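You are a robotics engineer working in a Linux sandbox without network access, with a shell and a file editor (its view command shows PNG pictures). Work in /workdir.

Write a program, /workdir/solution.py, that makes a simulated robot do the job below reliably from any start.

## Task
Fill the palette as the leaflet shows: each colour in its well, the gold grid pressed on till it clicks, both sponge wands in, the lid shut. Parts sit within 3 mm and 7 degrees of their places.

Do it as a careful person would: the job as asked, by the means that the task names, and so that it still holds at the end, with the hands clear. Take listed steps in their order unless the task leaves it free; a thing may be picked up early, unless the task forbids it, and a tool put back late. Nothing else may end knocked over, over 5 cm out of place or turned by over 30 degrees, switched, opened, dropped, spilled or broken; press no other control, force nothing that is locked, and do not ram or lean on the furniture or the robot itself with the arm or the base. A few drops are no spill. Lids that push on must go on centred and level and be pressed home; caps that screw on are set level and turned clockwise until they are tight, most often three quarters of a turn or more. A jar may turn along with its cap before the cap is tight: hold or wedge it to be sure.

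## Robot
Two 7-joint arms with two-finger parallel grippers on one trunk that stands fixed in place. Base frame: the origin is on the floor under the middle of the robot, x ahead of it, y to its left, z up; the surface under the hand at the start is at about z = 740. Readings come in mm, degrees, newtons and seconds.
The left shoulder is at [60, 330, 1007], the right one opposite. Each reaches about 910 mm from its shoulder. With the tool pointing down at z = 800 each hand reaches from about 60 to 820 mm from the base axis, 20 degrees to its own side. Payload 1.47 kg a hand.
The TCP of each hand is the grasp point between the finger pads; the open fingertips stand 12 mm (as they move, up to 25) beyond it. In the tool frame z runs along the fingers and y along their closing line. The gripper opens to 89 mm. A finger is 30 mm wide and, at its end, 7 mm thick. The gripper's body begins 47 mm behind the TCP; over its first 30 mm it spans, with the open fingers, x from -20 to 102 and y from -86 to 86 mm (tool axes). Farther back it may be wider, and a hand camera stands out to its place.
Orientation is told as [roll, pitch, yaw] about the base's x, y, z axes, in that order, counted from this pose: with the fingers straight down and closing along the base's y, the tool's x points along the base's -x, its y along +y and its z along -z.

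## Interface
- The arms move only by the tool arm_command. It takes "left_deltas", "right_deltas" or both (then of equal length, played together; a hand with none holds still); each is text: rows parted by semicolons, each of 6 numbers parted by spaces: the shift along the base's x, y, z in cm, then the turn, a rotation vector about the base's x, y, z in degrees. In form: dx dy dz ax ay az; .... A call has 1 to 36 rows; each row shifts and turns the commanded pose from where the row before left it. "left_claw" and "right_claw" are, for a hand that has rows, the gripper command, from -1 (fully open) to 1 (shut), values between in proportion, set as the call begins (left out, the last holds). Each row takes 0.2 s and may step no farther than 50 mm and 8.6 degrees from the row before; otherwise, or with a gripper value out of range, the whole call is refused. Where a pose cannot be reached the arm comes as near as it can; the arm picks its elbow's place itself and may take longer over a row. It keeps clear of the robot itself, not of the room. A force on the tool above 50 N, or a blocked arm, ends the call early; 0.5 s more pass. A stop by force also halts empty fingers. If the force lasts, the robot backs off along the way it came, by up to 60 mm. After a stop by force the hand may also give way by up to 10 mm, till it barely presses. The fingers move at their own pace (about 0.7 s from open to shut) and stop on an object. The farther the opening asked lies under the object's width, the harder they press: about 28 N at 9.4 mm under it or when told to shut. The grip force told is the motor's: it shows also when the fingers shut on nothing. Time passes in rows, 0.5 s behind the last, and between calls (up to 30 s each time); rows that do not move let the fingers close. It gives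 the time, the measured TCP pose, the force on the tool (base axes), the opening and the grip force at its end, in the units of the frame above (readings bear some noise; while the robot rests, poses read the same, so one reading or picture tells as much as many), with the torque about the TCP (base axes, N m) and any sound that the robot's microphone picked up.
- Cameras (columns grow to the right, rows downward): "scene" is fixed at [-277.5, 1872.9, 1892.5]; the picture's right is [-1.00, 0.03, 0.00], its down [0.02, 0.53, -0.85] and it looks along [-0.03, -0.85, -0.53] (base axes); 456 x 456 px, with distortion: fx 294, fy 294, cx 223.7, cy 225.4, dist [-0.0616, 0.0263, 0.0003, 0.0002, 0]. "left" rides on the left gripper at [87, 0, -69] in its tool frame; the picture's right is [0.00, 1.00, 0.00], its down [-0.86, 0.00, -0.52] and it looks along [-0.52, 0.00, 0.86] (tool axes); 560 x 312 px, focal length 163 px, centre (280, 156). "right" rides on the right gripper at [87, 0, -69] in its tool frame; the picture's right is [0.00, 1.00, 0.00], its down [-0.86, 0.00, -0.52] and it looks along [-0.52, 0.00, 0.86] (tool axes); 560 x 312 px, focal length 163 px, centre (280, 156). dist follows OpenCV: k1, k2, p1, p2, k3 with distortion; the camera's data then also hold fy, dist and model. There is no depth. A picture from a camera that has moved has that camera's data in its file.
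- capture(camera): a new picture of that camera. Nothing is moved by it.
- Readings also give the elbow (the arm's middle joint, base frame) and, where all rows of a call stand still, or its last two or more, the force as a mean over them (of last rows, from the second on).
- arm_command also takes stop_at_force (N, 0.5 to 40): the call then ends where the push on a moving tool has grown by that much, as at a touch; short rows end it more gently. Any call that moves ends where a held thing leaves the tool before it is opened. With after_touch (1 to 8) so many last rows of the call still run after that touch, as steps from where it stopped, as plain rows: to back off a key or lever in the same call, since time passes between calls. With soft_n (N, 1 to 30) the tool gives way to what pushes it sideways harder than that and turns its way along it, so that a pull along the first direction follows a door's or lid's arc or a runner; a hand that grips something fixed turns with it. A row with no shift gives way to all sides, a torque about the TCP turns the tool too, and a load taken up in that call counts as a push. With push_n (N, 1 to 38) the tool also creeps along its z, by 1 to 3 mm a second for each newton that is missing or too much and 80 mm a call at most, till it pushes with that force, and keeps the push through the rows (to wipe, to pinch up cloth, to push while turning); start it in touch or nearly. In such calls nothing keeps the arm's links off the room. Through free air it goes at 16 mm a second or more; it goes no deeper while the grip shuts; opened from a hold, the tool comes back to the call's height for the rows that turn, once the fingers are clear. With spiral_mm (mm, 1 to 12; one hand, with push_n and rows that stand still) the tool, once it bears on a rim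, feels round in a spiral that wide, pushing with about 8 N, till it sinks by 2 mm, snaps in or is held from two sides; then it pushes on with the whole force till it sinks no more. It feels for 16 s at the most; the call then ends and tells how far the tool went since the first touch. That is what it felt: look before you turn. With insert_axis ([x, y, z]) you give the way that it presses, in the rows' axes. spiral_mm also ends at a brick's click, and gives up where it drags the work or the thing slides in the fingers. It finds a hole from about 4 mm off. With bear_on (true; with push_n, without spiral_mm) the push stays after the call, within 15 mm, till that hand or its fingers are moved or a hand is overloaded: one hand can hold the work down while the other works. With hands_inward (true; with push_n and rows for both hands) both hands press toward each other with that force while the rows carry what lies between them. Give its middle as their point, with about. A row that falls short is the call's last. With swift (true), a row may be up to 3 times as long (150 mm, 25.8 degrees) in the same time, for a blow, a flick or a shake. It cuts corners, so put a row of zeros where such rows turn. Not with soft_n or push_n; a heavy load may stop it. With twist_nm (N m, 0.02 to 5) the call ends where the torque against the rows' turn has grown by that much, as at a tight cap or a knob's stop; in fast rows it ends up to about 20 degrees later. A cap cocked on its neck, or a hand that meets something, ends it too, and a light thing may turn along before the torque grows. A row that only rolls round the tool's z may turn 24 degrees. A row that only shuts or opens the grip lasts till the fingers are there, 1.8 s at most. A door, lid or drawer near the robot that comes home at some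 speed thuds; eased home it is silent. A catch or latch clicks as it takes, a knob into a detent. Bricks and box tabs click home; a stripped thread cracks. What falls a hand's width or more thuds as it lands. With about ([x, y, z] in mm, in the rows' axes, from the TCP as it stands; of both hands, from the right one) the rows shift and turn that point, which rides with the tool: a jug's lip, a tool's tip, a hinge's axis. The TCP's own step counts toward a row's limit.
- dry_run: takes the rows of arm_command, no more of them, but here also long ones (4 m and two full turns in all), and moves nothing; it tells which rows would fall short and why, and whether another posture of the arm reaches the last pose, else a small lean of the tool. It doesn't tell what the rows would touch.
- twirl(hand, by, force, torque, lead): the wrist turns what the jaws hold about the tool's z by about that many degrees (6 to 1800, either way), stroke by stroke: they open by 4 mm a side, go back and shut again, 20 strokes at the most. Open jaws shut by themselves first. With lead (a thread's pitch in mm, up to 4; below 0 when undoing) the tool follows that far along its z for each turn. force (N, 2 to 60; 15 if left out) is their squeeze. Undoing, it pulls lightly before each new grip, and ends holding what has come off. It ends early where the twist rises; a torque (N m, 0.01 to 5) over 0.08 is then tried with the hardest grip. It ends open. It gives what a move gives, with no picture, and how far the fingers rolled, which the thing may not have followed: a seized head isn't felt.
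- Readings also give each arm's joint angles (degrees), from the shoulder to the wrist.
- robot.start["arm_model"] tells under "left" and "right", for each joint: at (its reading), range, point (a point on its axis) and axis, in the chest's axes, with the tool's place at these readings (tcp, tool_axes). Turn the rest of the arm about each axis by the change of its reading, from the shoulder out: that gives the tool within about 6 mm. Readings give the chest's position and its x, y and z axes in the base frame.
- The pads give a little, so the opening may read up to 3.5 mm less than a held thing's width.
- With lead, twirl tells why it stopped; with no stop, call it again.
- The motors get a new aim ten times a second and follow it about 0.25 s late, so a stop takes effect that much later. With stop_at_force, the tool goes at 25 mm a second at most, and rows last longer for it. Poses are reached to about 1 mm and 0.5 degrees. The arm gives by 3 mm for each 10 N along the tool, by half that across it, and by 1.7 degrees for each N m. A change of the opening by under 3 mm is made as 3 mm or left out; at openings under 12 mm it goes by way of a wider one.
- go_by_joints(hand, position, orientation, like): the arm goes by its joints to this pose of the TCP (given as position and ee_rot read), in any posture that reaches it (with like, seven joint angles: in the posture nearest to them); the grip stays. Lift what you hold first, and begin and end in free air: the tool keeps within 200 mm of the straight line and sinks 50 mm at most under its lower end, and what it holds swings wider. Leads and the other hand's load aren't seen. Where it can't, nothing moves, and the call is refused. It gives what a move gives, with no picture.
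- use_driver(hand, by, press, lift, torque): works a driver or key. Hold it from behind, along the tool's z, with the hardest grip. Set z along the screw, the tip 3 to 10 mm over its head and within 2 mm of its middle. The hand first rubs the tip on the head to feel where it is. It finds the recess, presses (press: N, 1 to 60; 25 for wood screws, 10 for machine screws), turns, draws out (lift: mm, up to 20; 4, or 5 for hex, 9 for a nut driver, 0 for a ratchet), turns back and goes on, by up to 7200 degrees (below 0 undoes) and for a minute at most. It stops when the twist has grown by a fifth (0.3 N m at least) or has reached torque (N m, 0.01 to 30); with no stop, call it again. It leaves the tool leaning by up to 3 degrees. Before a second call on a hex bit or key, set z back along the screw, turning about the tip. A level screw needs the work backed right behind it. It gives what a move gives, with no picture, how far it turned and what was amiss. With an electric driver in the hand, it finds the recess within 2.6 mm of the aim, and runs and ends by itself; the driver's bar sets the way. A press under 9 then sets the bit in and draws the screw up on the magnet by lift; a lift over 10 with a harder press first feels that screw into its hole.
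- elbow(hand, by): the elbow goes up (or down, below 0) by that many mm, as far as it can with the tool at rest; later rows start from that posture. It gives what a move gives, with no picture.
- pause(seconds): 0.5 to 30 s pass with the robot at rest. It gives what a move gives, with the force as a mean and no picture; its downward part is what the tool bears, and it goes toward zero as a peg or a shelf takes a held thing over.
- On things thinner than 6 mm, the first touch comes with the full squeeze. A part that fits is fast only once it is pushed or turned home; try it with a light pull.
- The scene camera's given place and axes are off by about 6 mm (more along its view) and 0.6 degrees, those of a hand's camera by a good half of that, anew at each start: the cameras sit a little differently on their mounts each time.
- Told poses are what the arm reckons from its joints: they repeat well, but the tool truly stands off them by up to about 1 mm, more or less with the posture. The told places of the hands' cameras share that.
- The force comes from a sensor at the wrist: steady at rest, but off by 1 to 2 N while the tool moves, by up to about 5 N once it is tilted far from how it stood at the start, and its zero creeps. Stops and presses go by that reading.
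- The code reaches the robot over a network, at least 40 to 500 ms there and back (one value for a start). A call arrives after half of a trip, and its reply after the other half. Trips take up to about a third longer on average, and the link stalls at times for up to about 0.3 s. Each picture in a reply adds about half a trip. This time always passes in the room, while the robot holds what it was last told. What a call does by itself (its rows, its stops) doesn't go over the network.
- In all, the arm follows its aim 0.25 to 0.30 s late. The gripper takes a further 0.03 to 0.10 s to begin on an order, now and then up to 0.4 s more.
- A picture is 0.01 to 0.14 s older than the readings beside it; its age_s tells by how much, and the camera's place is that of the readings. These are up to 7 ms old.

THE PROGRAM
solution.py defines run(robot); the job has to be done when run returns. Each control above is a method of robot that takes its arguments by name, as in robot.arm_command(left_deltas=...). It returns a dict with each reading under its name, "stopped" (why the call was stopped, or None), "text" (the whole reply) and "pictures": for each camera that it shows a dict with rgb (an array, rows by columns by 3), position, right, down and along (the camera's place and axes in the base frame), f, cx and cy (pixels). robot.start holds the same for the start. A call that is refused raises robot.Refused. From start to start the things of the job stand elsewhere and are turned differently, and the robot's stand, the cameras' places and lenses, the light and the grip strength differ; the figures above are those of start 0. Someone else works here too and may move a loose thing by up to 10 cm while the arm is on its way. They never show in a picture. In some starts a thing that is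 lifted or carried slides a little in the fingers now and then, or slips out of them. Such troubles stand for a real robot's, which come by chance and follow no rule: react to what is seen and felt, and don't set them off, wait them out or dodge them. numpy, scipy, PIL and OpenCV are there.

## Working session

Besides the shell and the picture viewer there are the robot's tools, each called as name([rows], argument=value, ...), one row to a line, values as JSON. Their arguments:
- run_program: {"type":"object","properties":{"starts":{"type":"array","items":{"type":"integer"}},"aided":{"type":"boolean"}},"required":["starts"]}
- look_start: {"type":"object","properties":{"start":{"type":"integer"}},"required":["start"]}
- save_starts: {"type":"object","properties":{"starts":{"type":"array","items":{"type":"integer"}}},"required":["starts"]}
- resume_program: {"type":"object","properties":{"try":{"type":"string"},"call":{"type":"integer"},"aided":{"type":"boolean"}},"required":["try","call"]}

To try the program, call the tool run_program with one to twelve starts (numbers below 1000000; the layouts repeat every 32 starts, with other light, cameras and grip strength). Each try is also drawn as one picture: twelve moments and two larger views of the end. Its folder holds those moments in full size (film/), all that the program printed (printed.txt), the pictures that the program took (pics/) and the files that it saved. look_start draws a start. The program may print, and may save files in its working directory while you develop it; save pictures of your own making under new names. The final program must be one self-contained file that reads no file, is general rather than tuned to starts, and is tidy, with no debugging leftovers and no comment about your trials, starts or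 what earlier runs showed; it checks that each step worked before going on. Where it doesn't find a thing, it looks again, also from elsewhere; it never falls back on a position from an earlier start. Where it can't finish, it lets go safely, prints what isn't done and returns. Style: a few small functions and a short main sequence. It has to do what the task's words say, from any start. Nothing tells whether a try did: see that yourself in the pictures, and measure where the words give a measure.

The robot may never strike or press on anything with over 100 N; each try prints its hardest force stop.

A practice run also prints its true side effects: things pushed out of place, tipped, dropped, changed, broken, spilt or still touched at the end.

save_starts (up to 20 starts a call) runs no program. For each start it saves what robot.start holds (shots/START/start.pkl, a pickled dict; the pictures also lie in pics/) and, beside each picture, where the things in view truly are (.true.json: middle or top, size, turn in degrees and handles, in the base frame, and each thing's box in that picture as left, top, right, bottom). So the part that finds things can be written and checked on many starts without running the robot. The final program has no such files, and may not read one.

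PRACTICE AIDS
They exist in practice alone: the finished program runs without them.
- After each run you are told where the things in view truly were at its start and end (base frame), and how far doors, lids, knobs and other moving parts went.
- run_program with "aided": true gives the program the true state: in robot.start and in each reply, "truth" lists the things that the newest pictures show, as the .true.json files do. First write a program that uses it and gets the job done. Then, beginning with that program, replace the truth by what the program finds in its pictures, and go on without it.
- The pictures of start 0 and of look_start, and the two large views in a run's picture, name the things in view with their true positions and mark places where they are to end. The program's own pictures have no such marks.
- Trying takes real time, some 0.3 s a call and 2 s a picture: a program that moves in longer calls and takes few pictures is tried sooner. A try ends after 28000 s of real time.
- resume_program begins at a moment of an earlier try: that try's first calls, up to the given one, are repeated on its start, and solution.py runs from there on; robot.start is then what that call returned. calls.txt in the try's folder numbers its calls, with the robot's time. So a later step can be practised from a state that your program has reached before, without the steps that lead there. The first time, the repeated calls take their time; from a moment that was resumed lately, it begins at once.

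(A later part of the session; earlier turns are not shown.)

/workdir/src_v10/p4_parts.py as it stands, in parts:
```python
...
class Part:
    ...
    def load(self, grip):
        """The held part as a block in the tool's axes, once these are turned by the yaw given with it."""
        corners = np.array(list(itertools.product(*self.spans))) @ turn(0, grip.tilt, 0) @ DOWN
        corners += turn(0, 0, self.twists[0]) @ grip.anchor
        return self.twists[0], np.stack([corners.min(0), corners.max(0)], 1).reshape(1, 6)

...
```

View /workdir/runs/054_start2305/film.png

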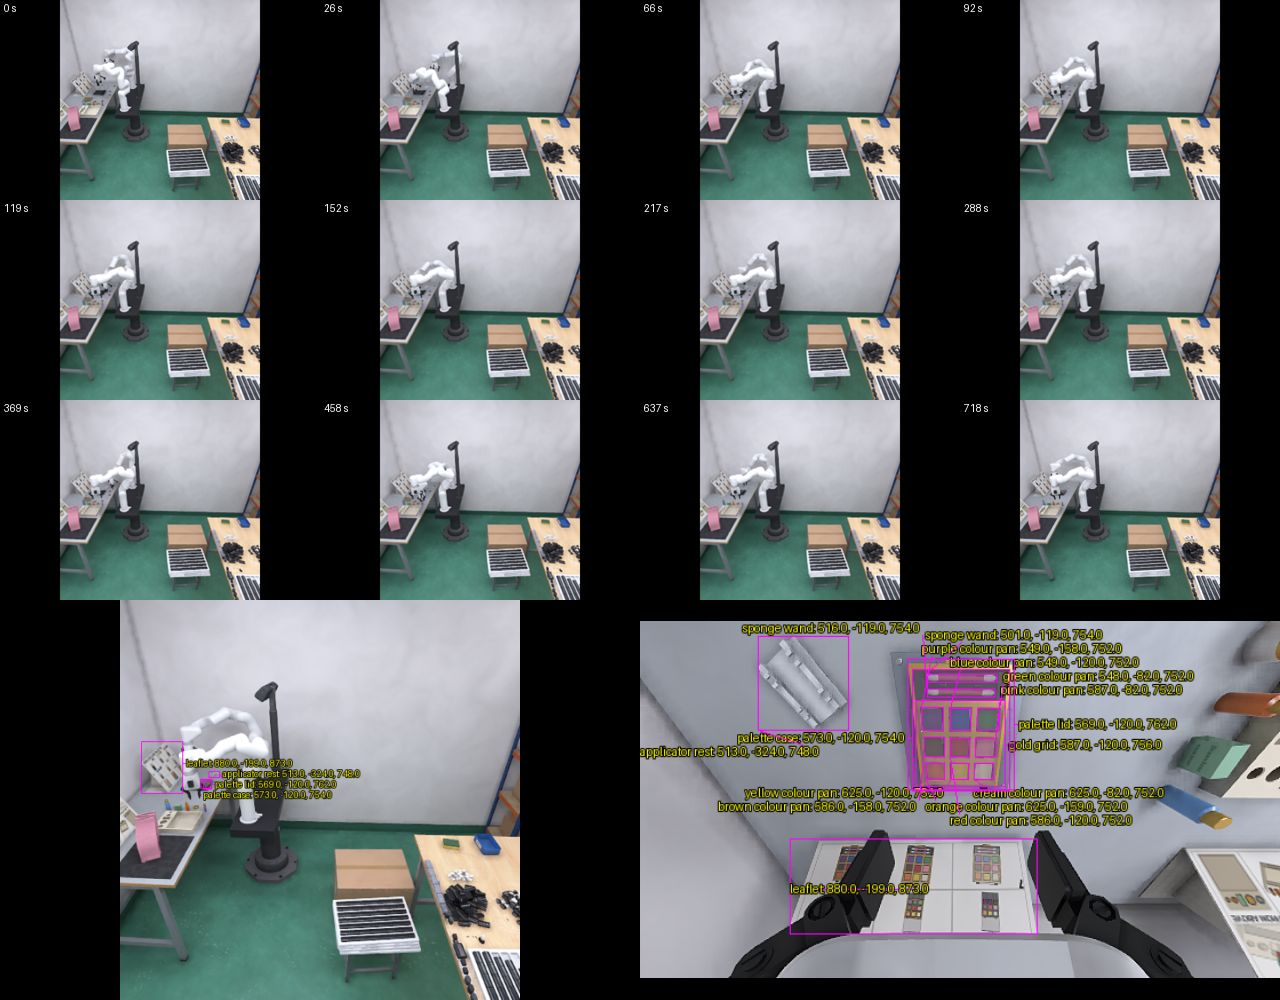

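run_program(starts=[2312,2313,2314,2315,2316,2317,2318,2319,2320,2321])

```text
start 2312: the program ran to its end; ended at 1559 s after 738 calls; force stops 0; side effects: none; picture: runs/055_start2312/film.png
truly, at the start (base frame, mm): cream colour pan middle [418.0, 121.0, 744.0], turned -169.0 degrees; yellow colour pan middle [335.0, -174.0, 744.0], turned -32.0 degrees; orange colour pan middle [501.0, -217.0, 744.0], turned -171.0 degrees; pink colour pan middle [399.0, 35.0, 744.0], turned -47.0 degrees; red colour pan middle [449.0, -266.0, 744.0], turned -6.0 degrees; brown colour pan middle [675.0, -77.0, 744.0], turned 146.0 degrees; green colour pan middle [555.0, -283.0, 744.0], turned 42.0 degrees; blue colour pan middle [340.0, 23.0, 744.0], turned 102.0 degrees; purple colour pan middle [360.0, 242.0, 744.0], turned 32.0 degrees; sponge wand middle [656.0, -263.0, 755.0], turned -175.0 degrees; sponge wand middle [700.0, -260.0, 755.0], turned -175.0 degrees; gold grid middle [611.0, 150.0, 744.0], turned -54.0 degrees; palette lid middle [631.0, -70.0, 839.0], turned to 112.0 degrees (shut 0.0, open 112.0); palette case middle [522.0, -70.0, 754.0], turned -90.0 degrees; serum bottle middle [476.0, 300.0, 778.0], turned -84.0 degrees; cream jar middle [411.0, 300.0, 760.0], turned -84.0 degrees
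truly, at the end (base frame, mm): cream colour pan middle [574.0, -31.0, 752.0], turned -180.0 degrees; yellow colour pan middle [574.0, -69.0, 752.0], turned 0.0 degrees; orange colour pan middle [575.0, -107.0, 752.0], turned -90.0 degrees; pink colour pan middle [536.0, -31.0, 752.0], turned 0.0 degrees; red colour pan middle [537.0, -69.0, 752.0], turned 0.0 degrees; brown colour pan middle [536.0, -107.0, 752.0], turned 90.0 degrees; green colour pan middle [498.0, -31.0, 752.0], turned 90.0 degrees; blue colour pan middle [499.0, -69.0, 752.0], turned 90.0 degrees; purple colour pan middle [499.0, -108.0, 752.0], turned 1.0 degrees; sponge wand middle [466.0, -70.0, 754.0], turned -180.0 degrees; sponge wand middle [451.0, -70.0, 754.0], turned -180.0 degrees; gold grid middle [537.0, -69.0, 756.0], turned -90.0 degrees; palette lid middle [519.0, -69.0, 762.0], turned to -0.0 degrees (shut 0.0, open 112.0); palette case middle [523.0, -69.0, 754.0], turned -90.0 degrees; balm stick middle [346.0, 300.0, 771.0], turned -84.0 degrees; applicator rest middle [678.0, -262.0, 748.0], turned -85.0 degrees
truly, parts that move: palette lid turns from 0 (shut) to 112 (open) degrees: 112 at the start, -0 to 112 on the way, -0 at the end
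the right hand was stopped in row 12 (right hand): the held thing left the tool
no clear way for the right hand
the fingers missed the brown pan
the fingers missed the brown pan
the fingers missed the brown pan
the fingers missed the brown pan
the fingers missed the brown pan
the fingers missed the brown pan
the brown pan is not where it was

start 2313: the program ran to its end; ended at 610 s after 338 calls; force stops 0; side effects: none; picture: runs/055_start2313/film.png
truly, at the start (base frame, mm): cream colour pan middle [493.0, 2.0, 744.0], turned -95.0 degrees; yellow colour pan middle [482.0, -110.0, 744.0], turned 77.0 degrees; orange colour pan middle [425.0, -105.0, 744.0], turned 22.0 degrees; pink colour pan middle [485.0, -172.0, 744.0], turned 2.0 degrees; red colour pan middle [716.0, 48.0, 744.0], turned -27.0 degrees; brown colour pan middle [541.0, 92.0, 744.0], turned -70.0 degrees; green colour pan middle [596.0, 65.0, 744.0], turned 37.0 degrees; blue colour pan middle [461.0, 131.0, 744.0], turned -29.0 degrees; purple colour pan middle [468.0, 49.0, 744.0], turned -96.0 degrees; sponge wand middle [599.0, -225.0, 755.0], turned 178.0 degrees; sponge wand middle [643.0, -227.0, 755.0], turned 178.0 degrees; gold grid middle [696.0, 185.0, 744.0], turned -29.0 degrees; balm stick middle [446.0, 300.0, 771.0], turned -84.0 degrees; cream jar middle [511.0, 300.0, 760.0], turned -84.0 degrees; applicator rest middle [620.0, -226.0, 748.0], turned -92.0 degrees; serum bottle middle [576.0, 300.0, 778.0], turned -84.0 degrees
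truly, at the end (base frame, mm): cream colour pan middle [675.0, -32.0, 752.0], turned -90.0 degrees; yellow colour pan middle [674.0, -70.0, 752.0], turned 90.0 degrees; orange colour pan middle [674.0, -108.0, 752.0], turned 90.0 degrees; pink colour pan middle [636.0, -31.0, 752.0], turned 0.0 degrees; red colour pan middle [637.0, -70.0, 752.0], turned -180.0 degrees; brown colour pan middle [637.0, -108.0, 752.0], turned -90.0 degrees; green colour pan middle [598.0, -32.0, 752.0], turned 90.0 degrees; blue colour pan middle [598.0, -69.0, 752.0], turned 0.0 degrees; purple colour pan middle [599.0, -108.0, 752.0], turned -90.0 degrees; sponge wand middle [551.0, -70.0, 754.0], turned -179.0 degrees; sponge wand middle [566.0, -70.0, 754.0], turned -180.0 degrees; gold grid middle [637.0, -70.0, 756.0], turned 0.0 degrees; palette lid middle [619.0, -70.0, 762.0], turned to -0.0 degrees (shut 0.0, open 112.0); palette case middle [623.0, -70.0, 754.0], turned -90.0 degrees; applicator rest middle [622.0, -226.0, 748.0], turned -91.0 degrees; leaflet middle [907.0, -137.0, 873.0], turned -83.0 degrees
truly, parts that move: palette lid turns from 0 (shut) to 112 (open) degrees: 112 at the start, -0 to 112 on the way, -0 at the end
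the red pan has moved in the fingers
the red pan is not where it was

start 2314: the program ran to its end; ended at 547 s after 340 calls; force stops 0; side effects: none; picture: runs/055_start2314/film.png
truly, at the start (base frame, mm): cream colour pan middle [388.0, -280.0, 744.0], turned 145.0 degrees; yellow colour pan middle [344.0, -39.0, 744.0], turned 163.0 degrees; orange colour pan middle [719.0, -297.0, 744.0], turned -21.0 degrees; pink colour pan middle [328.0, -135.0, 744.0], turned 26.0 degrees; red colour pan middle [340.0, -346.0, 744.0], turned -28.0 degrees; brown colour pan middle [462.0, 43.0, 744.0], turned 47.0 degrees; green colour pan middle [365.0, -210.0, 744.0], turned 177.0 degrees; blue colour pan middle [391.0, -122.0, 744.0], turned 99.0 degrees; purple colour pan middle [458.0, 185.0, 744.0], turned 11.0 degrees; sponge wand middle [568.0, -334.0, 755.0], turned 150.0 degrees; sponge wand middle [606.0, -356.0, 755.0], turned 150.0 degrees; gold grid middle [644.0, 152.0, 744.0], turned 88.0 degrees; palette lid middle [631.0, -120.0, 839.0], turned to 112.0 degrees (shut 0.0, open 112.0); palette case middle [522.0, -120.0, 754.0], turned -90.0 degrees; serum bottle middle [476.0, 250.0, 778.0], turned -84.0 degrees; cream jar middle [411.0, 250.0, 760.0], turned -84.0 degrees
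truly, at the end (base frame, mm): cream colour pan middle [574.0, -81.0, 752.0], turned -180.0 degrees; yellow colour pan middle [574.0, -119.0, 752.0], turned 180.0 degrees; orange colour pan middle [574.0, -158.0, 752.0], turned 0.0 degrees; pink colour pan middle [536.0, -81.0, 752.0], turned 90.0 degrees; red colour pan middle [537.0, -119.0, 752.0], turned 0.0 degrees; brown colour pan middle [536.0, -158.0, 752.0], turned 90.0 degrees; green colour pan middle [498.0, -81.0, 752.0], turned -180.0 degrees; blue colour pan middle [498.0, -119.0, 752.0], turned 90.0 degrees; purple colour pan middle [499.0, -158.0, 752.0], turned -90.0 degrees; sponge wand middle [451.0, -120.0, 754.0], turned 180.0 degrees; sponge wand middle [466.0, -120.0, 754.0], turned 180.0 degrees; gold grid middle [537.0, -119.0, 756.0], turned 90.0 degrees; palette lid middle [519.0, -120.0, 762.0], turned to -0.0 degrees (shut 0.0, open 112.0); palette case middle [523.0, -119.0, 754.0], turned -90.0 degrees; applicator rest middle [586.0, -345.0, 748.0], turned -120.0 degrees; gift tray middle [476.0, 410.0, 758.0], turned -90.0 degrees
truly, parts that move: palette lid turns from 0 (shut) to 112 (open) degrees: 112 at the start, -0 to 112 on the way, -0 at the end
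the right hand was stopped in row 8 (right hand): the held thing left the tool

start 2315: the program ran to its end; ended at 689 s after 391 calls; force stops 0; side effects: none; picture: runs/055_start2315/film.png
truly, at the start (base frame, mm): cream colour pan middle [479.0, 91.0, 744.0], turned -123.0 degrees; yellow colour pan middle [348.0, 58.0, 744.0], turned 48.0 degrees; orange colour pan middle [567.0, -69.0, 744.0], turned 115.0 degrees; red colour pan middle [365.0, -197.0, 744.0], turned -170.0 degrees; brown colour pan middle [288.0, -205.0, 744.0], turned 28.0 degrees; green colour pan middle [437.0, -261.0, 744.0], turned -108.0 degrees; purple colour pan middle [326.0, 239.0, 744.0], turned -78.0 degrees; sponge wand middle [546.0, -260.0, 755.0], turned -163.0 degrees; sponge wand middle [588.0, -248.0, 755.0], turned -163.0 degrees; gold grid middle [502.0, 196.0, 744.0], turned -86.0 degrees; palette lid middle [531.0, -70.0, 839.0], turned to 112.0 degrees (shut 0.0, open 112.0); palette case middle [422.0, -70.0, 754.0], turned -90.0 degrees; applicator rest middle [566.0, -254.0, 748.0], turned -73.0 degrees; toner bottle middle [521.0, 300.0, 785.0], turned -84.0 degrees; leaflet middle [742.0, -25.0, 873.0], turned -91.0 degrees; soap carton middle [446.0, 300.0, 765.0], turned -84.0 degrees
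truly, at the end (base frame, mm): cream colour pan middle [475.0, -31.0, 752.0], turned -90.0 degrees; yellow colour pan middle [474.0, -69.0, 752.0], turned 90.0 degrees; orange colour pan middle [474.0, -107.0, 752.0], turned 90.0 degrees; pink colour pan middle [436.0, -31.0, 752.0], turned 1.0 degrees; red colour pan middle [437.0, -69.0, 752.0], turned -90.0 degrees; brown colour pan middle [437.0, -108.0, 752.0], turned 0.0 degrees; green colour pan middle [398.0, -31.0, 752.0], turned -89.0 degrees; blue colour pan middle [398.0, -70.0, 752.0], turned -90.0 degrees; purple colour pan middle [399.0, -108.0, 752.0], turned 180.0 degrees; sponge wand middle [366.0, -70.0, 754.0], turned -180.0 degrees; sponge wand middle [351.0, -70.0, 754.0], turned -180.0 degrees; gold grid middle [437.0, -70.0, 756.0], turned -90.0 degrees; palette lid middle [419.0, -70.0, 762.0], turned to -0.0 degrees (shut 0.0, open 112.0); palette case middle [423.0, -70.0, 754.0], turned -90.0 degrees; gift tray middle [376.0, 460.0, 758.0], turned -90.0 degrees; applicator rest middle [566.0, -254.0, 748.0], turned -73.0 degrees
truly, parts that move: palette lid turns from 0 (shut) to 112 (open) degrees: 112 at the start, -0 to 112 on the way, -0 at the end
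the yellow pan is not where it was
the right hand was stopped in row 6 (right hand): the held thing left the tool
the purple pan has moved in the fingers

start 2316: the program ran to its end; ended at 685 s after 322 calls; force stops 0; side effects: none; picture: runs/055_start2316/film.png
truly, at the start (base frame, mm): cream colour pan middle [401.0, -71.0, 744.0], turned -164.0 degrees; yellow colour pan middle [422.0, -238.0, 744.0], turned 121.0 degrees; orange colour pan middle [661.0, -460.0, 744.0], turned 7.0 degrees; pink colour pan middle [458.0, -129.0, 744.0], turned 94.0 degrees; red colour pan middle [477.0, -243.0, 744.0], turned -167.0 degrees; brown colour pan middle [423.0, 100.0, 744.0], turned 142.0 degrees; green colour pan middle [731.0, -246.0, 744.0], turned -5.0 degrees; blue colour pan middle [466.0, 30.0, 744.0], turned -136.0 degrees; purple colour pan middle [605.0, -247.0, 744.0], turned 48.0 degrees; sponge wand middle [566.0, -340.0, 755.0], turned -160.0 degrees; sponge wand middle [608.0, -325.0, 755.0], turned -160.0 degrees; gold grid middle [597.0, 114.0, 744.0], turned -28.0 degrees; balm stick middle [396.0, 250.0, 771.0], turned -84.0 degrees; serum bottle middle [526.0, 250.0, 778.0], turned -84.0 degrees; cream jar middle [461.0, 250.0, 760.0], turned -84.0 degrees; applicator rest middle [586.0, -333.0, 748.0], turned -70.0 degrees
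truly, at the end (base frame, mm): cream colour pan middle [625.0, -81.0, 752.0], turned -180.0 degrees; yellow colour pan middle [625.0, -119.0, 752.0], turned -90.0 degrees; orange colour pan middle [624.0, -157.0, 752.0], turned 90.0 degrees; pink colour pan middle [586.0, -81.0, 752.0], turned 90.0 degrees; red colour pan middle [586.0, -119.0, 752.0], turned -90.0 degrees; brown colour pan middle [586.0, -157.0, 752.0], turned -180.0 degrees; green colour pan middle [548.0, -81.0, 752.0], turned 0.0 degrees; blue colour pan middle [548.0, -119.0, 752.0], turned -90.0 degrees; purple colour pan middle [549.0, -157.0, 752.0], turned 90.0 degrees; sponge wand middle [501.0, -119.0, 754.0], turned 180.0 degrees; sponge wand middle [516.0, -119.0, 754.0], turned 180.0 degrees; gold grid middle [587.0, -119.0, 756.0], turned 0.0 degrees; palette lid middle [569.0, -119.0, 762.0], turned to -0.0 degrees (shut 0.0, open 112.0); palette case middle [573.0, -119.0, 754.0], turned -90.0 degrees; applicator rest middle [589.0, -332.0, 748.0], turned -70.0 degrees; leaflet middle [879.0, -242.0, 873.0], turned -91.0 degrees
truly, parts that move: palette lid turns from 0 (shut) to 112 (open) degrees: 112 at the start, -0 to 112 on the way, -0 at the end

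start 2317: the program ran to its end; ended at 540 s after 327 calls; force stops 0; side effects: none; picture: runs/055_start2317/film.png
truly, at the start (base frame, mm): cream colour pan middle [387.0, -99.0, 744.0], turned 72.0 degrees; yellow colour pan middle [342.0, -189.0, 744.0], turned -27.0 degrees; orange colour pan middle [462.0, -241.0, 744.0], turned -23.0 degrees; pink colour pan middle [512.0, 167.0, 744.0], turned 126.0 degrees; red colour pan middle [330.0, -74.0, 744.0], turned 14.0 degrees; brown colour pan middle [381.0, 12.0, 744.0], turned -19.0 degrees; green colour pan middle [436.0, -326.0, 744.0], turned -55.0 degrees; blue colour pan middle [675.0, -74.0, 744.0], turned 168.0 degrees; purple colour pan middle [368.0, 220.0, 744.0], turned 109.0 degrees; sponge wand middle [610.0, -303.0, 755.0], turned -151.0 degrees; sponge wand middle [649.0, -281.0, 755.0], turned -151.0 degrees; gold grid middle [634.0, 152.0, 744.0], turned 9.0 degrees; palette lid middle [631.0, -70.0, 839.0], turned to 112.0 degrees (shut 0.0, open 112.0); balm stick middle [346.0, 300.0, 771.0], turned -84.0 degrees; palette case middle [522.0, -70.0, 754.0], turned -90.0 degrees; cream jar middle [411.0, 300.0, 760.0], turned -84.0 degrees
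truly, at the end (base frame, mm): cream colour pan middle [575.0, -31.0, 752.0], turned 90.0 degrees; yellow colour pan middle [574.0, -69.0, 752.0], turned 0.0 degrees; orange colour pan middle [575.0, -108.0, 752.0], turned 0.0 degrees; pink colour pan middle [537.0, -31.0, 752.0], turned -180.0 degrees; red colour pan middle [537.0, -70.0, 752.0], turned 0.0 degrees; brown colour pan middle [537.0, -108.0, 752.0], turned 0.0 degrees; green colour pan middle [498.0, -32.0, 752.0], turned 0.0 degrees; blue colour pan middle [498.0, -70.0, 752.0], turned -180.0 degrees; purple colour pan middle [498.0, -107.0, 752.0], turned 1.0 degrees; sponge wand middle [451.0, -70.0, 754.0], turned 0.0 degrees; sponge wand middle [466.0, -69.0, 754.0], turned 180.0 degrees; gold grid middle [537.0, -69.0, 756.0], turned 0.0 degrees; palette lid middle [519.0, -69.0, 762.0], turned to -0.0 degrees (shut 0.0, open 112.0); palette case middle [523.0, -69.0, 754.0], turned -90.0 degrees; balm stick middle [346.0, 300.0, 771.0], turned -84.0 degrees; leaflet middle [841.0, -84.0, 873.0], turned -88.0 degrees
truly, parts that move: palette lid turns from 0 (shut) to 112 (open) degrees: 112 at the start, -0 to 112 on the way, -0 at the end

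start 2318: the program ran to its end; ended at 653 s after 351 calls; force stops 0; side effects: none; picture: runs/055_start2318/film.png
truly, at the start (base frame, mm): cream colour pan middle [341.0, 63.0, 744.0], turned -143.0 degrees; yellow colour pan middle [374.0, -332.0, 744.0], turned 86.0 degrees; orange colour pan middle [624.0, -208.0, 744.0], turned -46.0 degrees; pink colour pan middle [446.0, 242.0, 744.0], turned 144.0 degrees; red colour pan middle [358.0, -195.0, 744.0], turned -140.0 degrees; brown colour pan middle [502.0, -228.0, 744.0], turned -115.0 degrees; green colour pan middle [332.0, 0.0, 744.0], turned -149.0 degrees; blue colour pan middle [454.0, 70.0, 744.0], turned 36.0 degrees; purple colour pan middle [533.0, 241.0, 744.0], turned 65.0 degrees; sponge wand middle [481.0, -318.0, 755.0], turned 172.0 degrees; sponge wand middle [524.0, -324.0, 755.0], turned 172.0 degrees; gold grid middle [570.0, 126.0, 744.0], turned 175.0 degrees; serum bottle middle [476.0, 300.0, 778.0], turned -84.0 degrees; balm stick middle [346.0, 300.0, 771.0], turned -84.0 degrees; cream jar middle [411.0, 300.0, 760.0], turned -84.0 degrees; soap carton middle [546.0, 300.0, 765.0], turned -84.0 degrees
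truly, at the end (base frame, mm): cream colour pan middle [575.0, -33.0, 752.0], turned -91.0 degrees; yellow colour pan middle [574.0, -71.0, 752.0], turned 180.0 degrees; orange colour pan middle [574.0, -109.0, 752.0], turned -1.0 degrees; pink colour pan middle [537.0, -32.0, 752.0], turned 179.0 degrees; red colour pan middle [536.0, -70.0, 752.0], turned -90.0 degrees; brown colour pan middle [535.0, -108.0, 752.0], turned -90.0 degrees; green colour pan middle [498.0, -32.0, 752.0], turned -91.0 degrees; blue colour pan middle [498.0, -70.0, 752.0], turned 89.0 degrees; purple colour pan middle [498.0, -108.0, 752.0], turned 89.0 degrees; sponge wand middle [466.0, -70.0, 754.0], turned -1.0 degrees; sponge wand middle [451.0, -70.0, 754.0], turned 179.0 degrees; gold grid middle [536.0, -70.0, 756.0], turned 179.0 degrees; palette lid middle [519.0, -70.0, 762.0], turned to -0.0 degrees (shut 0.0, open 112.0); palette case middle [523.0, -70.0, 754.0], turned -91.0 degrees; balm stick middle [346.0, 300.0, 771.0], turned -84.0 degrees; leaflet middle [830.0, -26.0, 873.0], turned -80.0 degrees
truly, parts that move: palette lid turns from 0 (shut) to 112 (open) degrees: 112 at the start, -0 to 112 on the way, -0 at the end

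start 2319: the program ran to its end; ended at 653 s after 394 calls; force stops 0; side effects: none; picture: runs/055_start2319/film.png
truly, at the start (base frame, mm): cream colour pan middle [621.0, -71.0, 744.0], turned 160.0 degrees; yellow colour pan middle [278.0, -225.0, 744.0], turned 153.0 degrees; orange colour pan middle [247.0, -59.0, 744.0], turned 127.0 degrees; pink colour pan middle [231.0, 125.0, 744.0], turned -179.0 degrees; red colour pan middle [301.0, 26.0, 744.0], turned -55.0 degrees; brown colour pan middle [419.0, 195.0, 744.0], turned 120.0 degrees; green colour pan middle [371.0, -224.0, 744.0], turned 39.0 degrees; blue colour pan middle [241.0, 67.0, 744.0], turned -72.0 degrees; purple colour pan middle [438.0, 119.0, 744.0], turned -148.0 degrees; sponge wand middle [515.0, -275.0, 755.0], turned 164.0 degrees; sponge wand middle [557.0, -287.0, 755.0], turned 164.0 degrees; gold grid middle [551.0, 154.0, 744.0], turned -3.0 degrees; palette lid middle [531.0, -70.0, 839.0], turned to 112.0 degrees (shut 0.0, open 112.0); palette case middle [422.0, -70.0, 754.0], turned -90.0 degrees; applicator rest middle [535.0, -280.0, 748.0], turned -106.0 degrees; serum bottle middle [376.0, 300.0, 778.0], turned -84.0 degrees
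truly, at the end (base frame, mm): cream colour pan middle [474.0, -32.0, 752.0], turned 179.0 degrees; yellow colour pan middle [474.0, -70.0, 752.0], turned 179.0 degrees; orange colour pan middle [473.0, -108.0, 752.0], turned 89.0 degrees; pink colour pan middle [437.0, -31.0, 752.0], turned 179.0 degrees; red colour pan middle [437.0, -69.0, 752.0], turned -1.0 degrees; brown colour pan middle [436.0, -108.0, 752.0], turned 89.0 degrees; green colour pan middle [399.0, -31.0, 752.0], turned 179.0 degrees; blue colour pan middle [399.0, -69.0, 752.0], turned -91.0 degrees; purple colour pan middle [397.0, -108.0, 752.0], turned -91.0 degrees; sponge wand middle [351.0, -69.0, 754.0], turned 179.0 degrees; sponge wand middle [366.0, -70.0, 754.0], turned 179.0 degrees; gold grid middle [436.0, -70.0, 756.0], turned -1.0 degrees; palette lid middle [418.0, -70.0, 762.0], turned to -0.0 degrees (shut 0.0, open 112.0); palette case middle [423.0, -70.0, 754.0], turned -91.0 degrees; gift tray middle [376.0, 460.0, 758.0], turned -90.0 degrees; serum bottle middle [376.0, 300.0, 778.0], turned -84.0 degrees
truly, parts that move: palette lid turns from 0 (shut) to 112 (open) degrees: 112 at the start, -0 to 112 on the way, -0 at the end
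the right hand was stopped in row 4 (right hand): the held thing left the tool
the blue pan has moved in the fingers

start 2320: the program ran to its end; ended at 704 s after 352 calls; force stops 0; side effects: none; picture: runs/055_start2320/film.png
truly, at the start (base frame, mm): cream colour pan middle [511.0, 134.0, 744.0], turned -24.0 degrees; yellow colour pan middle [348.0, -167.0, 744.0], turned 114.0 degrees; orange colour pan middle [420.0, -309.0, 744.0], turned -148.0 degrees; pink colour pan middle [379.0, 66.0, 744.0], turned 169.0 degrees; red colour pan middle [675.0, -85.0, 744.0], turned 63.0 degrees; brown colour pan middle [524.0, -219.0, 744.0], turned 111.0 degrees; green colour pan middle [352.0, -92.0, 744.0], turned 117.0 degrees; blue colour pan middle [342.0, -318.0, 744.0], turned -29.0 degrees; purple colour pan middle [396.0, -12.0, 744.0], turned 98.0 degrees; sponge wand middle [616.0, -272.0, 755.0], turned 153.0 degrees; sponge wand middle [656.0, -292.0, 755.0], turned 153.0 degrees; gold grid middle [365.0, 170.0, 744.0], turned 171.0 degrees; palette lid middle [631.0, -70.0, 839.0], turned to 112.0 degrees (shut 0.0, open 112.0); serum bottle middle [476.0, 300.0, 778.0], turned -84.0 degrees; cream jar middle [411.0, 300.0, 760.0], turned -84.0 degrees; applicator rest middle [635.0, -282.0, 748.0], turned -117.0 degrees
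truly, at the end (base frame, mm): cream colour pan middle [575.0, -31.0, 752.0], turned 0.0 degrees; yellow colour pan middle [575.0, -69.0, 752.0], turned 180.0 degrees; orange colour pan middle [575.0, -107.0, 752.0], turned -90.0 degrees; pink colour pan middle [537.0, -31.0, 752.0], turned 180.0 degrees; red colour pan middle [537.0, -69.0, 752.0], turned 180.0 degrees; brown colour pan middle [537.0, -107.0, 752.0], turned 180.0 degrees; green colour pan middle [499.0, -31.0, 752.0], turned -180.0 degrees; blue colour pan middle [499.0, -69.0, 752.0], turned 0.0 degrees; purple colour pan middle [499.0, -107.0, 752.0], turned 90.0 degrees; sponge wand middle [452.0, -70.0, 754.0], turned -180.0 degrees; sponge wand middle [467.0, -69.0, 754.0], turned 180.0 degrees; gold grid middle [537.0, -69.0, 756.0], turned -180.0 degrees; palette lid middle [519.0, -69.0, 762.0], turned to -0.0 degrees (shut 0.0, open 112.0); palette case middle [523.0, -69.0, 754.0], turned -90.0 degrees; balm stick middle [346.0, 300.0, 771.0], turned -84.0 degrees; leaflet middle [822.0, 14.0, 873.0], turned -89.0 degrees
truly, parts that move: palette lid turns from 0 (shut) to 112 (open) degrees: 112 at the start, -0 to 112 on the way, -0 at the end
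the green pan does not go in

start 2321: the program ran to its end; ended at 683 s after 374 calls; force stops 0; side effects: none; picture: runs/055_start2321/film.png
truly, at the start (base frame, mm): cream colour pan middle [719.0, -124.0, 744.0], turned 46.0 degrees; yellow colour pan middle [377.0, -175.0, 744.0], turned -126.0 degrees; orange colour pan middle [409.0, -86.0, 744.0], turned -81.0 degrees; pink colour pan middle [521.0, 192.0, 744.0], turned 14.0 degrees; red colour pan middle [628.0, -268.0, 744.0], turned 83.0 degrees; brown colour pan middle [454.0, 100.0, 744.0], turned 23.0 degrees; green colour pan middle [386.0, -401.0, 744.0], turned -95.0 degrees; blue colour pan middle [405.0, 19.0, 744.0], turned 18.0 degrees; purple colour pan middle [753.0, -69.0, 744.0], turned 151.0 degrees; sponge wand middle [497.0, -288.0, 755.0], turned -161.0 degrees; sponge wand middle [539.0, -273.0, 755.0], turned -161.0 degrees; gold grid middle [599.0, 87.0, 744.0], turned -87.0 degrees; palette lid middle [681.0, -120.0, 839.0], turned to 112.0 degrees (shut 0.0, open 112.0); palette case middle [572.0, -120.0, 754.0], turned -90.0 degrees; serum bottle middle [526.0, 250.0, 778.0], turned -84.0 degrees; soap carton middle [596.0, 250.0, 765.0], turned -84.0 degrees
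truly, at the end (base frame, mm): cream colour pan middle [625.0, -82.0, 752.0], turned -1.0 degrees; yellow colour pan middle [624.0, -120.0, 752.0], turned -90.0 degrees; orange colour pan middle [624.0, -157.0, 752.0], turned -90.0 degrees; pink colour pan middle [586.0, -81.0, 752.0], turned -90.0 degrees; red colour pan middle [587.0, -120.0, 752.0], turned 90.0 degrees; brown colour pan middle [586.0, -157.0, 752.0], turned 0.0 degrees; green colour pan middle [548.0, -81.0, 752.0], turned 0.0 degrees; blue colour pan middle [549.0, -119.0, 752.0], turned 0.0 degrees; purple colour pan middle [549.0, -157.0, 752.0], turned -90.0 degrees; sponge wand middle [516.0, -120.0, 754.0], turned -180.0 degrees; sponge wand middle [501.0, -119.0, 754.0], turned -180.0 degrees; gold grid middle [587.0, -120.0, 756.0], turned -90.0 degrees; palette lid middle [569.0, -120.0, 762.0], turned to -0.0 degrees (shut 0.0, open 112.0); palette case middle [573.0, -120.0, 754.0], turned -90.0 degrees; applicator rest middle [517.0, -281.0, 748.0], turned -71.0 degrees; leaflet middle [896.0, -148.0, 873.0], turned -92.0 degrees
truly, parts that move: palette lid turns from 0 (shut) to 112 (open) degrees: 112 at the start, -0 to 112 on the way, -0 at the end
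the pink pan has moved in the fingers
```

```bash
cd /workdir && ls runs/055_start2312/pics | wc -l && ls runs/055_start2312/pics | tr '\n' ' ' | cut -c1-3500; echo; ls runs/055_start2320/pics | tr '\n' ' '; ls tools | tr '\n' ' '; cat src/p4_parts.py
```

```text
382
000_left.json 000_left.png 000_right.json 000_right.png 000_scene.json 000_scene.png 005_left.json 005_left.png 008_left.json 008_left.png 010_left.json 010_left.png 013_left.json 013_left.png 021_right.json 021_right.png 024_right.json 024_right.png 026_right.json 026_right.png 029_right.json 029_right.png 031_right.json 031_right.png 034_right.json 034_right.png 037_right.json 037_right.png 042_right.json 042_right.png 045_right.json 045_right.png 063_right.json 063_right.png 065_right.json 065_right.png 068_right.json 068_right.png 070_right.json 070_right.png 075_left.json 075_left.png 078_left.json 078_left.png 080_left.json 080_left.png 083_left.json 083_left.png 090_right.json 090_right.png 092_right.json 092_right.png 095_right.json 095_right.png 097_right.json 097_right.png 099_right.json 099_right.png 102_right.json 102_right.png 106_right.json 106_right.png 108_right.json 108_right.png 120_right.json 120_right.png 130_right.json 130_right.png 132_right.json 132_right.png 143_right.json 143_right.png 153_right.json 153_right.png 156_right.json 156_right.png 168_right.json 168_right.png 174_right.json 174_right.png 177_right.json 177_right.png 189_right.json 189_right.png 195_right.json 195_right.png 197_right.json 197_right.png 210_right.json 210_right.png 219_right.json 219_right.png 221_right.json 221_right.png 232_right.json 232_right.png 234_right.json 234_right.png 237_right.json 237_right.png 239_right.json 239_right.png 242_left.json 242_left.png 245_left.json 245_left.png 247_left.json 247_left.png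 249_left.json 249_left.png 255_right.json 255_right.png 258_right.json 258_right.png 260_right.json 260_right.png 262_right.json 262_right.png 264_right.json 264_right.png 266_right.json 266_right.png 270_right.json 270_right.png 278_right.json 278_right.png 280_right.json 280_right.png 282_right.json 282_right.png 285_right.json 285_right.png 288_left.json 288_left.png 290_left.json 290_left.png 292_left.json 292_left.png 295_left.json 295_left.png 301_right.json 301_right.png 303_right.json 303_right.png 305_right.json 305_right.png 307_right.json 307_right.png 310_right.json 310_right.png 312_right.json 312_right.png 314_right.json 314_right.png 325_right.json 325_right.png 327_right.json 327_right.png 329_right.json 329_right.png 331_right.json 331_right.png 334_left.json 334_left.png 336_left.json 336_left.png 339_left.json 339_left.png 341_left.json 341_left.png 347_right.json 347_right.png 349_right.json 349_right.png 351_right.json 351_right.png 353_right.json 353_right.png 355_right.json 355_right.png 358_right.json 358_right.png 361_right.json 361_right.png 369_right.json 369_right.png 371_right.json 371_right.png 374_right.json 374_right.png 376_right.json 376_right.png 379_left.json 379_left.png 381_left.json 381_left.png 383_left.json 383_left.png 385_left.json 385_left.png 392_right.json 392_right.png 394_right.json 394_right.png 396_right.json 396_right.png 398_right.json 398_right.png 400_right.json 400_right.png 402_right.json 402_right.png 404_right.json 404_right.png 415_right.json 415_right.png 417_right.json 417_right.png 419_right.json 419_right.png 421_right.json 421_right.png 424_left.json 424_left.png 427_left.json 427_left.png 429_left.json 429_left.png 431_left.json 431_left.png 437_right.json 437_right.png 439_right.json 439_right.png 441_right.json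 441_right.png 443_right.json 443_right.png 445_right.json 445_right.png 447_right.json 447_right.png 451_right.json 451_right.png 461_right.json 461_r

000_left.json 000_left.png 000_right.json 000_right.png 000_scene.json 000_scene.png 008_left.json 008_left.png 011_left.json 011_left.png 013_left.json 013_left.png 016_left.json 016_left.png 024_right.json 024_right.png 027_right.json 027_right.png 029_right.json 029_right.png 032_right.json 032_right.png 034_right.json 034_right.png 037_right.json 037_right.png 040_right.json 040_right.png 045_right.json 045_right.png 048_right.json 048_right.png 068_right.json 068_right.png 072_right.json 072_right.png 074_right.json 074_right.png 086_right.json 086_right.png 097_right.json 097_right.png 099_right.json 099_right.png 112_right.json 112_right.png 120_right.json 120_right.png 122_right.json 122_right.png 134_right.json 134_right.png 142_right.json 142_right.png 144_right.json 144_right.png 155_right.json 155_right.png 164_right.json 164_right.png 166_right.json 166_right.png 177_right.json 177_right.png 184_right.json 184_right.png 187_right.json 187_right.png 199_right.json 199_right.png 206_right.json 206_right.png 208_right.json 208_right.png 220_right.json 220_right.png 242_right.json 242_right.png 244_right.json 244_right.png 246_right.json 246_right.png 249_right.json 249_right.png 257_right.json 257_right.png 269_right.json 269_right.png 276_right.json 276_right.png 279_right.json 279_right.png 290_right.json 290_right.png 298_right.json 298_right.png 300_right.json 300_right.png 302_right.json 302_right.png 313_right.json 313_right.png 331_right.json 331_right.png 341_right.json 341_right.png 344_right.json 344_right.png 346_right.json 346_right.png 349_right.json 349_right.png 360_right.json 360_right.png 366_right.json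 366_right.png 368_right.json 368_right.png 370_right.json 370_right.png 372_right.json 372_right.png 381_right.json 381_right.png 387_right.json 387_right.png 389_right.json 389_right.png 391_right.json 391_right.png 393_right.json 393_right.png __pycache__ benches.pkl bright.json cal0.py crop.py dazsol.py devsol.py downsol.py drops.py dv.py edgesol.py exp.py geo.py gridlog.py jt.py lay.py lf.py m1.py mont.py mounts.pkl offl.py plan0.py plan1.py rec.py rimsol.py score.py show.py spy.py stage.py stagesol.py sub.py t1.py t10.py t11.py t12.py t13.py t14.py t15.py t16.py t17.py t18.py t2.py t20.py t21.py t22.py t23.py t24.py t25.py t26.py t27.py t28.py t29.py t3.py t30.py t31.py t32.py t33.py t34.py t35.py t36.py t4.py t40.py t41.py t42.py t43.py t44.py t45.py t5.py t50.py t51.py t52.py t53.py t54.py t55.py t56.py t57.py t58.py t59.py t6.py t60.py t61.py t62.py t63.py t64.py t65.py t66.py t67.py t68.py t69.py t7.py t70.py t71.py t72.py t73.py t74.py t75.py t76.py t77.py t78.py t79.py t8.py t80.py t81.py t82.py t83.py t84.py t85.py t86.py t9.py t90.py tr.sh tru.py truth.py up2.py wandsol.py # ---- The parts ----

HOVER, CLEARANCE = 34.0, 15.0
FLAT, ASKEW, FACE_DOWN, UPRIGHT = "flat", "askew", "face down", "upright"


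class Grip(NamedTuple):
    """A way to hold a part: where it sits in the tool's axes, the tool's yaw against the part's,
    the tool's lean about its closing line (tilt) and across it (roll), how much wider than usual
    the fingers have to be as they come down, and how awkward all this is."""
    anchor: np.ndarray
    twist: float
    tilt: float = 0.0
    roll: float = 0.0
    spread: float = 0.0
    cost: float = 0.0

    def pose(self, side, place, rise=0.0):
        """The hand's pose at the part's place, or drawn back from there till it is so much higher."""
        upright = turn(0, 0, place[3] + self.twist)
        lean = upright @ (self.roll, self.tilt, 0) + np.r_[place[4:], 0, 0, 0][:3]
        pose = make_pose(place, place[3] + self.twist, lean)
        pose[:3] += upright @ (rise * np.tan(np.radians(self.tilt)), 0, rise) - axes_of(pose) @ self.anchor
        return for_arm(side, pose)


def at_fingertips(width, depth, tilt=0.0, aside=4.0):
    """Where a point sits in the tool's axes when the fingertips' lowest edge is at a depth under it."""
    return np.array([-15 * np.sign(tilt), 0, tip_of(width)]) + turn(0, -tilt, 0) @ (aside * np.sign(tilt), 0, -depth)


class Part:
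    """A loose part. Its place is None while it is held or lost.

    Its home is given in the case's axes, and so is the lowest level to which the fingertips may bring it there.
    Each kind tells its spans and symmetry; the tool's yaws to take it and to seat it (twists, seat_twists);
    the fingers' openings (approach, squeeze, width, release); its height when laid out (found_at);
    how far over its home it may be let go (seat_play), and how far off that it may seem to sit (leeway).
    """
    centred_axes = [1]

    def __init__(self, name, home, lowest=-2.0):
        self.name, self.home, self.lowest = name, home, lowest
        self.place, self.lie, self.seated = None, FLAT, False
        self.lost_at, self.searches = None, 0
        self.least_width = (self.squeeze + self.width) / 2

    def lose(self, near):
        self.place, self.seated, self.lost_at, self.searches = None, False, near[:3], 0

    def found(self, place, lie=FLAT):
        """Takes note of a place whose height was measured. Tells whether there is one."""
        if place is not None:
            self.lie = lie
            bench_height = TABLE - self.spans[2][0]
            level = place[2] < bench_height + 2.5 and np.linalg.norm(place[4:]) < 2
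            self.place = np.array([*place[:2], bench_height, place[3]]) if level else place
            if lie == FLAT and not level:
                self.lie = ASKEW
        return place is not None

    def goal(self, case, back=0.0):
        x, y, z, yaw = self.home
        return np.array([*at(case, x - back, y, z), case[3] + yaw])

    def is_near(self, place, other, distance, angle):
        turned = abs(wrap(place[3] - other[3], self.symmetry))
        return np.linalg.norm(place[:2] - other[:2]) < distance and turned < angle

    def is_home(self, case, place):
        goal = self.goal(case)
        return self.is_near(place, goal, self.leeway, 7) and abs(place[2] - goal[2]) < 4.5

    def fills(self, opening, grip):
        """Whether fingers that were told to squeeze have the part between them, if only by its corners."""
        skew = np.radians(abs(wrap(grip.twist - self.twists[0], 90)))
        return self.least_width < opening < self.width * (np.cos(skew) + np.sin(skew)) + 2.5

    def load(self, grip):
        """The held part as a block in the tool's axes, once these are turned by the yaw given with it."""
        corners = np.array(list(itertools.product(*self.spans))) @ turn(0, grip.tilt, 0) @ DOWN
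        corners += turn(0, 0, self.twists[0]) @ grip.anchor
        return self.twists[0], np.stack([corners.min(0), corners.max(0)], 1).reshape(1, 6)

    def seen_held(self, view, anchor):
        """Where a view shows the held part in the tool's axes. None if it has slid far."""
        return anchor


class Pan(Part):
    symmetry, twists, seat_twists = 90, (0, 90, 180, 270), (0,)
    squeeze, width, release = 20.0, 28.0, 32.0
    found_at, seat_play, leeway = TABLE + PAN_HEIGHT, 3.0, 4.0
    STEEP = 60

    def __init__(self, colour, well):
        super().__init__(f"{colour} pan", (*well, 4, 0))
        self.colour = colour

    @property
    def spans(self):
        return (-14, 14), (-14, 14), (-28 if self.lie == UPRIGHT else -PAN_HEIGHT, 0)

    @property
    def approach(self):
        return 38.0 if self.lie == ASKEW else 44.0

    def grips(self):
        if self.lie == UPRIGHT:
            return [Grip(at_fingertips(self.width, 14.0), twist) for twist in (0, 180)]
        steep = [Grip(at_fingertips(self.width, 6.8, self.STEEP, 5.0), twist, self.STEEP) for twist in self.twists]
        plain = [Grip(at_fingertips(self.width, 6.0 if tilt else 5.8, tilt), twist + skew, tilt,
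                      cost=abs(tilt) + 2 * abs(skew))
                 for tilt in (0, 15, -15, 25, -25, 35, -35, 45) for skew in (0, 12, -12) for twist in self.twists]
        cramped = [Grip(at_fingertips(self.width, 5.8) + (shift, 0, 0), twist + skew, spread=8 if skew else -6.5,
                        cost=15 + abs(skew) + 2 * abs(shift))
                   for skew in (0, 20, -20, 30, -30, 40, -40) for shift in (0, 7, -7) for twist in self.twists]
        return plain + {FLAT: [], ASKEW: cramped, FACE_DOWN: steep}[self.lie]

    def seen_in(self, view, case, height):
        """The pan's place in a view. Where the camera is dazzled by its face, that is the place already known."""
        found = list(find_pans(view, case, [self.colour], height).values())
        return found or [self.place] * (self.place is not None and view.dazzled_at(mesh(self.place, 10, 10, 2)))

    def seen_held(self, view, anchor):
        shift = colour_ends(view, view.tcp + view.tool @ (anchor + (13, 0, 0)), view.tool[:, 0], 8)
        return None if shift is None or abs(shift) > 2.8 else anchor + (shift - np.clip(shift / 2, -0.6, 0.6), 0, 0)

    def search(self, views, near, allowed):
        marks = [likeness(view, self.colour) for view in views]
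        return self.found(sweep(views, marks, near, allowed, oblong_pattern(13.5, 13.5), 23, range(0, 90, 6), 0.25))

    def search_back(self, views, near, allowed):
        marks = [greyness(view.tone) for view in views]
        place = sweep(views, marks, near, allowed, oblong_pattern(14, 14), 23, range(0, 90, 6), 0.1)
        return self.found(place, FACE_DOWN)


class Grid(Part):
    """Held by a crossing of its bars, with a finger in each of two openings that meet there."""
    spans, symmetry, twists, seat_twists = ((-61, 61), (-61, 61), (-8, 0)), 90, (45, 135, 225, 315), (45, 135, 225, 315)
    approach, squeeze, width, release = 46.7, 32.0, 40.7, 46.7
    found_at, seat_play, leeway = TABLE + 8, 2.0, 4.5
    centred_axes = [0, 1]

    def grips(self):
        crossing = at_fingertips(self.width, 5.3)
        return [Grip(crossing + (0, side, 0), twist) for side in (-26.9, 26.9) for twist in self.twists]

    def seen_in(self, view, case, height):
        place = find_grid([view], case, height)
        return [] if place is None else [place]

    def search(self, views, near, allowed):
        marks = [likeness(view, "gold") for view in views]
        place = sweep(views, marks, near, allowed, grid_pattern, 110, range(0, 90, 3), 0.2, 4)
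        return place is not None and self.found(fit_edges(views, place, GRID_EDGES, GOLDNESS, level=False))


class Wand(Part):
    spans, symmetry, twists, seat_twists = ((-44, 44), (-4, 4), (-4.5, 4)), 180, (0, 180), (0, 180)
    squeeze, width, release = 0.0, 5.8, 10.0
    found_at, seat_play, leeway = TABLE + 15, 12.0, 3.5

    @property
    def approach(self):
        return 16.0 if self.lie == ASKEW else 28.0

    def grips(self):
        leans = [(0, roll) for roll in (0, 12, -12, 24, -24, 34, -34)] + [(tilt, 0) for tilt in (20, -20, 35, -35)]
        ways = [(*lean, depth, 0) for lean in leans for depth in (3.8, 2.2)]
        if self.lie == ASKEW:
            ways += [(tilt, 0, 3.8, shift) for tilt in (0, 20, -20, 35, -35) for shift in range(-24, 25, 6) if shift]
        return [Grip(at_fingertips(self.width, depth + 3 * bool(tilt), tilt) + turn(0, -tilt, 0) @ (shift, 0, 0),
                     twist, tilt, roll, cost=abs(tilt) + abs(roll) + abs(shift) + 5 * (3.8 - depth))
                for tilt, roll, depth, shift in ways for twist in self.twists]

    def seen_in(self, view, case, height):
        return find_wands(view, case, height)

    def seen_held(self, view, anchor):
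        shift = colour_ends(view, view.tcp + view.tool @ (anchor + (27.4, 0, -2.5)), view.tool[:, 0], 1.5)
        return None if shift is None or abs(shift) > 6 else anchor + (shift - np.clip(shift / 2, -0.8, 0.8), 0, 0)

    def search(self, views, near, allowed):
        marks = [likeness(view, "handle") for view in views]
        return self.found(sweep(views, marks, near, allowed, oblong_pattern(27.4, 3), 33, range(0, 180, 4), 0.2))
```

```bash
cd /workdir && cat tools/mont.py; ls runs/055_start2312/pics/*.png | sed 's/.*\///' | tr '\n' ' ' | cut -c1500-; python - <<'EOF'
import json,glob
for f in sorted(glob.glob('runs/055_start2312/pics/*_right.json')):
    n=int(f.split('/')[-1][:3])
    if 195<=n<=280 or n in (314,361,404,451):
        d=json.load(open(f)); print(n,[round(x) for x in d['position']],[round(x,2) for x in d['along']])
EOF
```

```text
import pickle,cv2,numpy as np,sys
out=sys.argv[1]
ims=[]
for s in sys.argv[2:]:
    d=pickle.load(open(f'shots/{s}/start.pkl','rb'))
    a=np.hstack([d['pictures'][c]['rgb'] for c in('right','left')])
    a=np.ascontiguousarray(a)
    cv2.putText(a,s,(5,20),0,0.7,(255,255,0),2)
    ims.append(a)
cv2.imwrite(out,cv2.resize(np.vstack(ims),None,fx=1.5,fy=1.5,interpolation=cv2.INTER_CUBIC)[...,::-1])
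g 419_right.png 421_right.png 424_left.png 427_left.png 429_left.png 431_left.png 437_right.png 439_right.png 441_right.png 443_right.png 445_right.png 447_right.png 451_right.png 461_right.png 463_right.png 465_right.png 467_right.png 470_left.png 473_left.png 475_left.png 477_left.png 484_right.png 486_right.png 488_right.png 490_right.png 492_right.png 494_right.png 497_right.png 511_right.png 515_right.png 517_right.png 519_right.png 521_right.png 525_left.png 527_left.png 529_left.png 531_left.png 537_right.png 539_right.png 541_right.png 543_right.png 545_right.png 547_right.png 551_right.png 553_right.png 555_right.png 557_right.png 575_right.png 577_right.png 579_right.png 581_right.png 583_right.png 594_right.png 601_right.png 603_right.png 615_right.png 624_right.png 626_right.png 637_right.png 646_right.png 651_left.png 668_left.png 680_left.png 688_left.png 691_right.png 693_right.png 704_right.png 729_right.png 738_right.png 741_right.png 743_right.png 746_right.png 755_right.png 761_right.png 764_right.png 766_right.png 768_right.png 778_right.png 786_right.png 788_right.png 790_right.png 792_right.png 
195 [447, -31, 879] [0.52, 0.01, -0.85]
197 [362, -256, 871] [0.51, -0.06, -0.86]
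210 [448, -69, 860] [0.52, 0.01, -0.86]
219 [448, -70, 879] [0.52, 0.0, -0.86]
221 [644, -188, 871] [-0.41, -0.31, -0.86]
232 [526, -311, 909] [0.3, 0.42, -0.86]
234 [646, -290, 909] [-0.42, 0.3, -0.86]
237 [626, -170, 909] [-0.3, -0.42, -0.86]
239 [505, -190, 908] [0.42, -0.3, -0.85]
255 [460, -175, 1020] [-0.1, 0.5, -0.86]
258 [663, -168, 1029] [-0.52, -0.01, -0.85]
260 [440, -44, 980] [-0.08, -0.51, -0.86]
262 [434, -230, 1010] [0.49, -0.17, -0.86]
264 [340, -55, 940] [0.27, -0.09, -0.96]
266 [448, -70, 900] [0.52, 0.0, -0.86]
270 [505, -292, 871] [0.41, 0.3, -0.86]
278 [526, -312, 909] [0.3, 0.42, -0.85]
280 [646, -291, 910] [-0.42, 0.3, -0.86]
314 [645, -188, 871] [-0.41, -0.31, -0.86]
361 [506, -292, 870] [0.42, 0.31, -0.85]
404 [676, -166, 832] [-0.67, -0.49, -0.56]
451 [548, -260, 904] [0.08, 0.07, -0.99]
```

```bash
cd /workdir && cat > tools/m2.py <<'EOF'
import cv2,sys,numpy as np
out,run=sys.argv[1:3]; cols=int(sys.argv[3]); ims=[]
for n in sys.argv[4:]:
    a=cv2.imread(f'runs/{run}/pics/{int(n):03d}_right.png')[20:290,130:430]
    a=cv2.resize(a,None,fx=1.4,fy=1.4,interpolation=cv2.INTER_CUBIC); cv2.putText(a,n,(5,20),0,0.7,(0,255,255),2); ims.append(a)
while len(ims)%cols: ims.append(0*ims[0])
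cv2.imwrite(out,np.vstack([np.hstack(ims[i:i+cols]) for i in range(0,len(ims),cols)]))
EOF
python tools/m2.py /tmp/a.png 055_start2312 4 221 232 270 314 361 404 451 497 511 551 553 579
```

```text
(no output)
```

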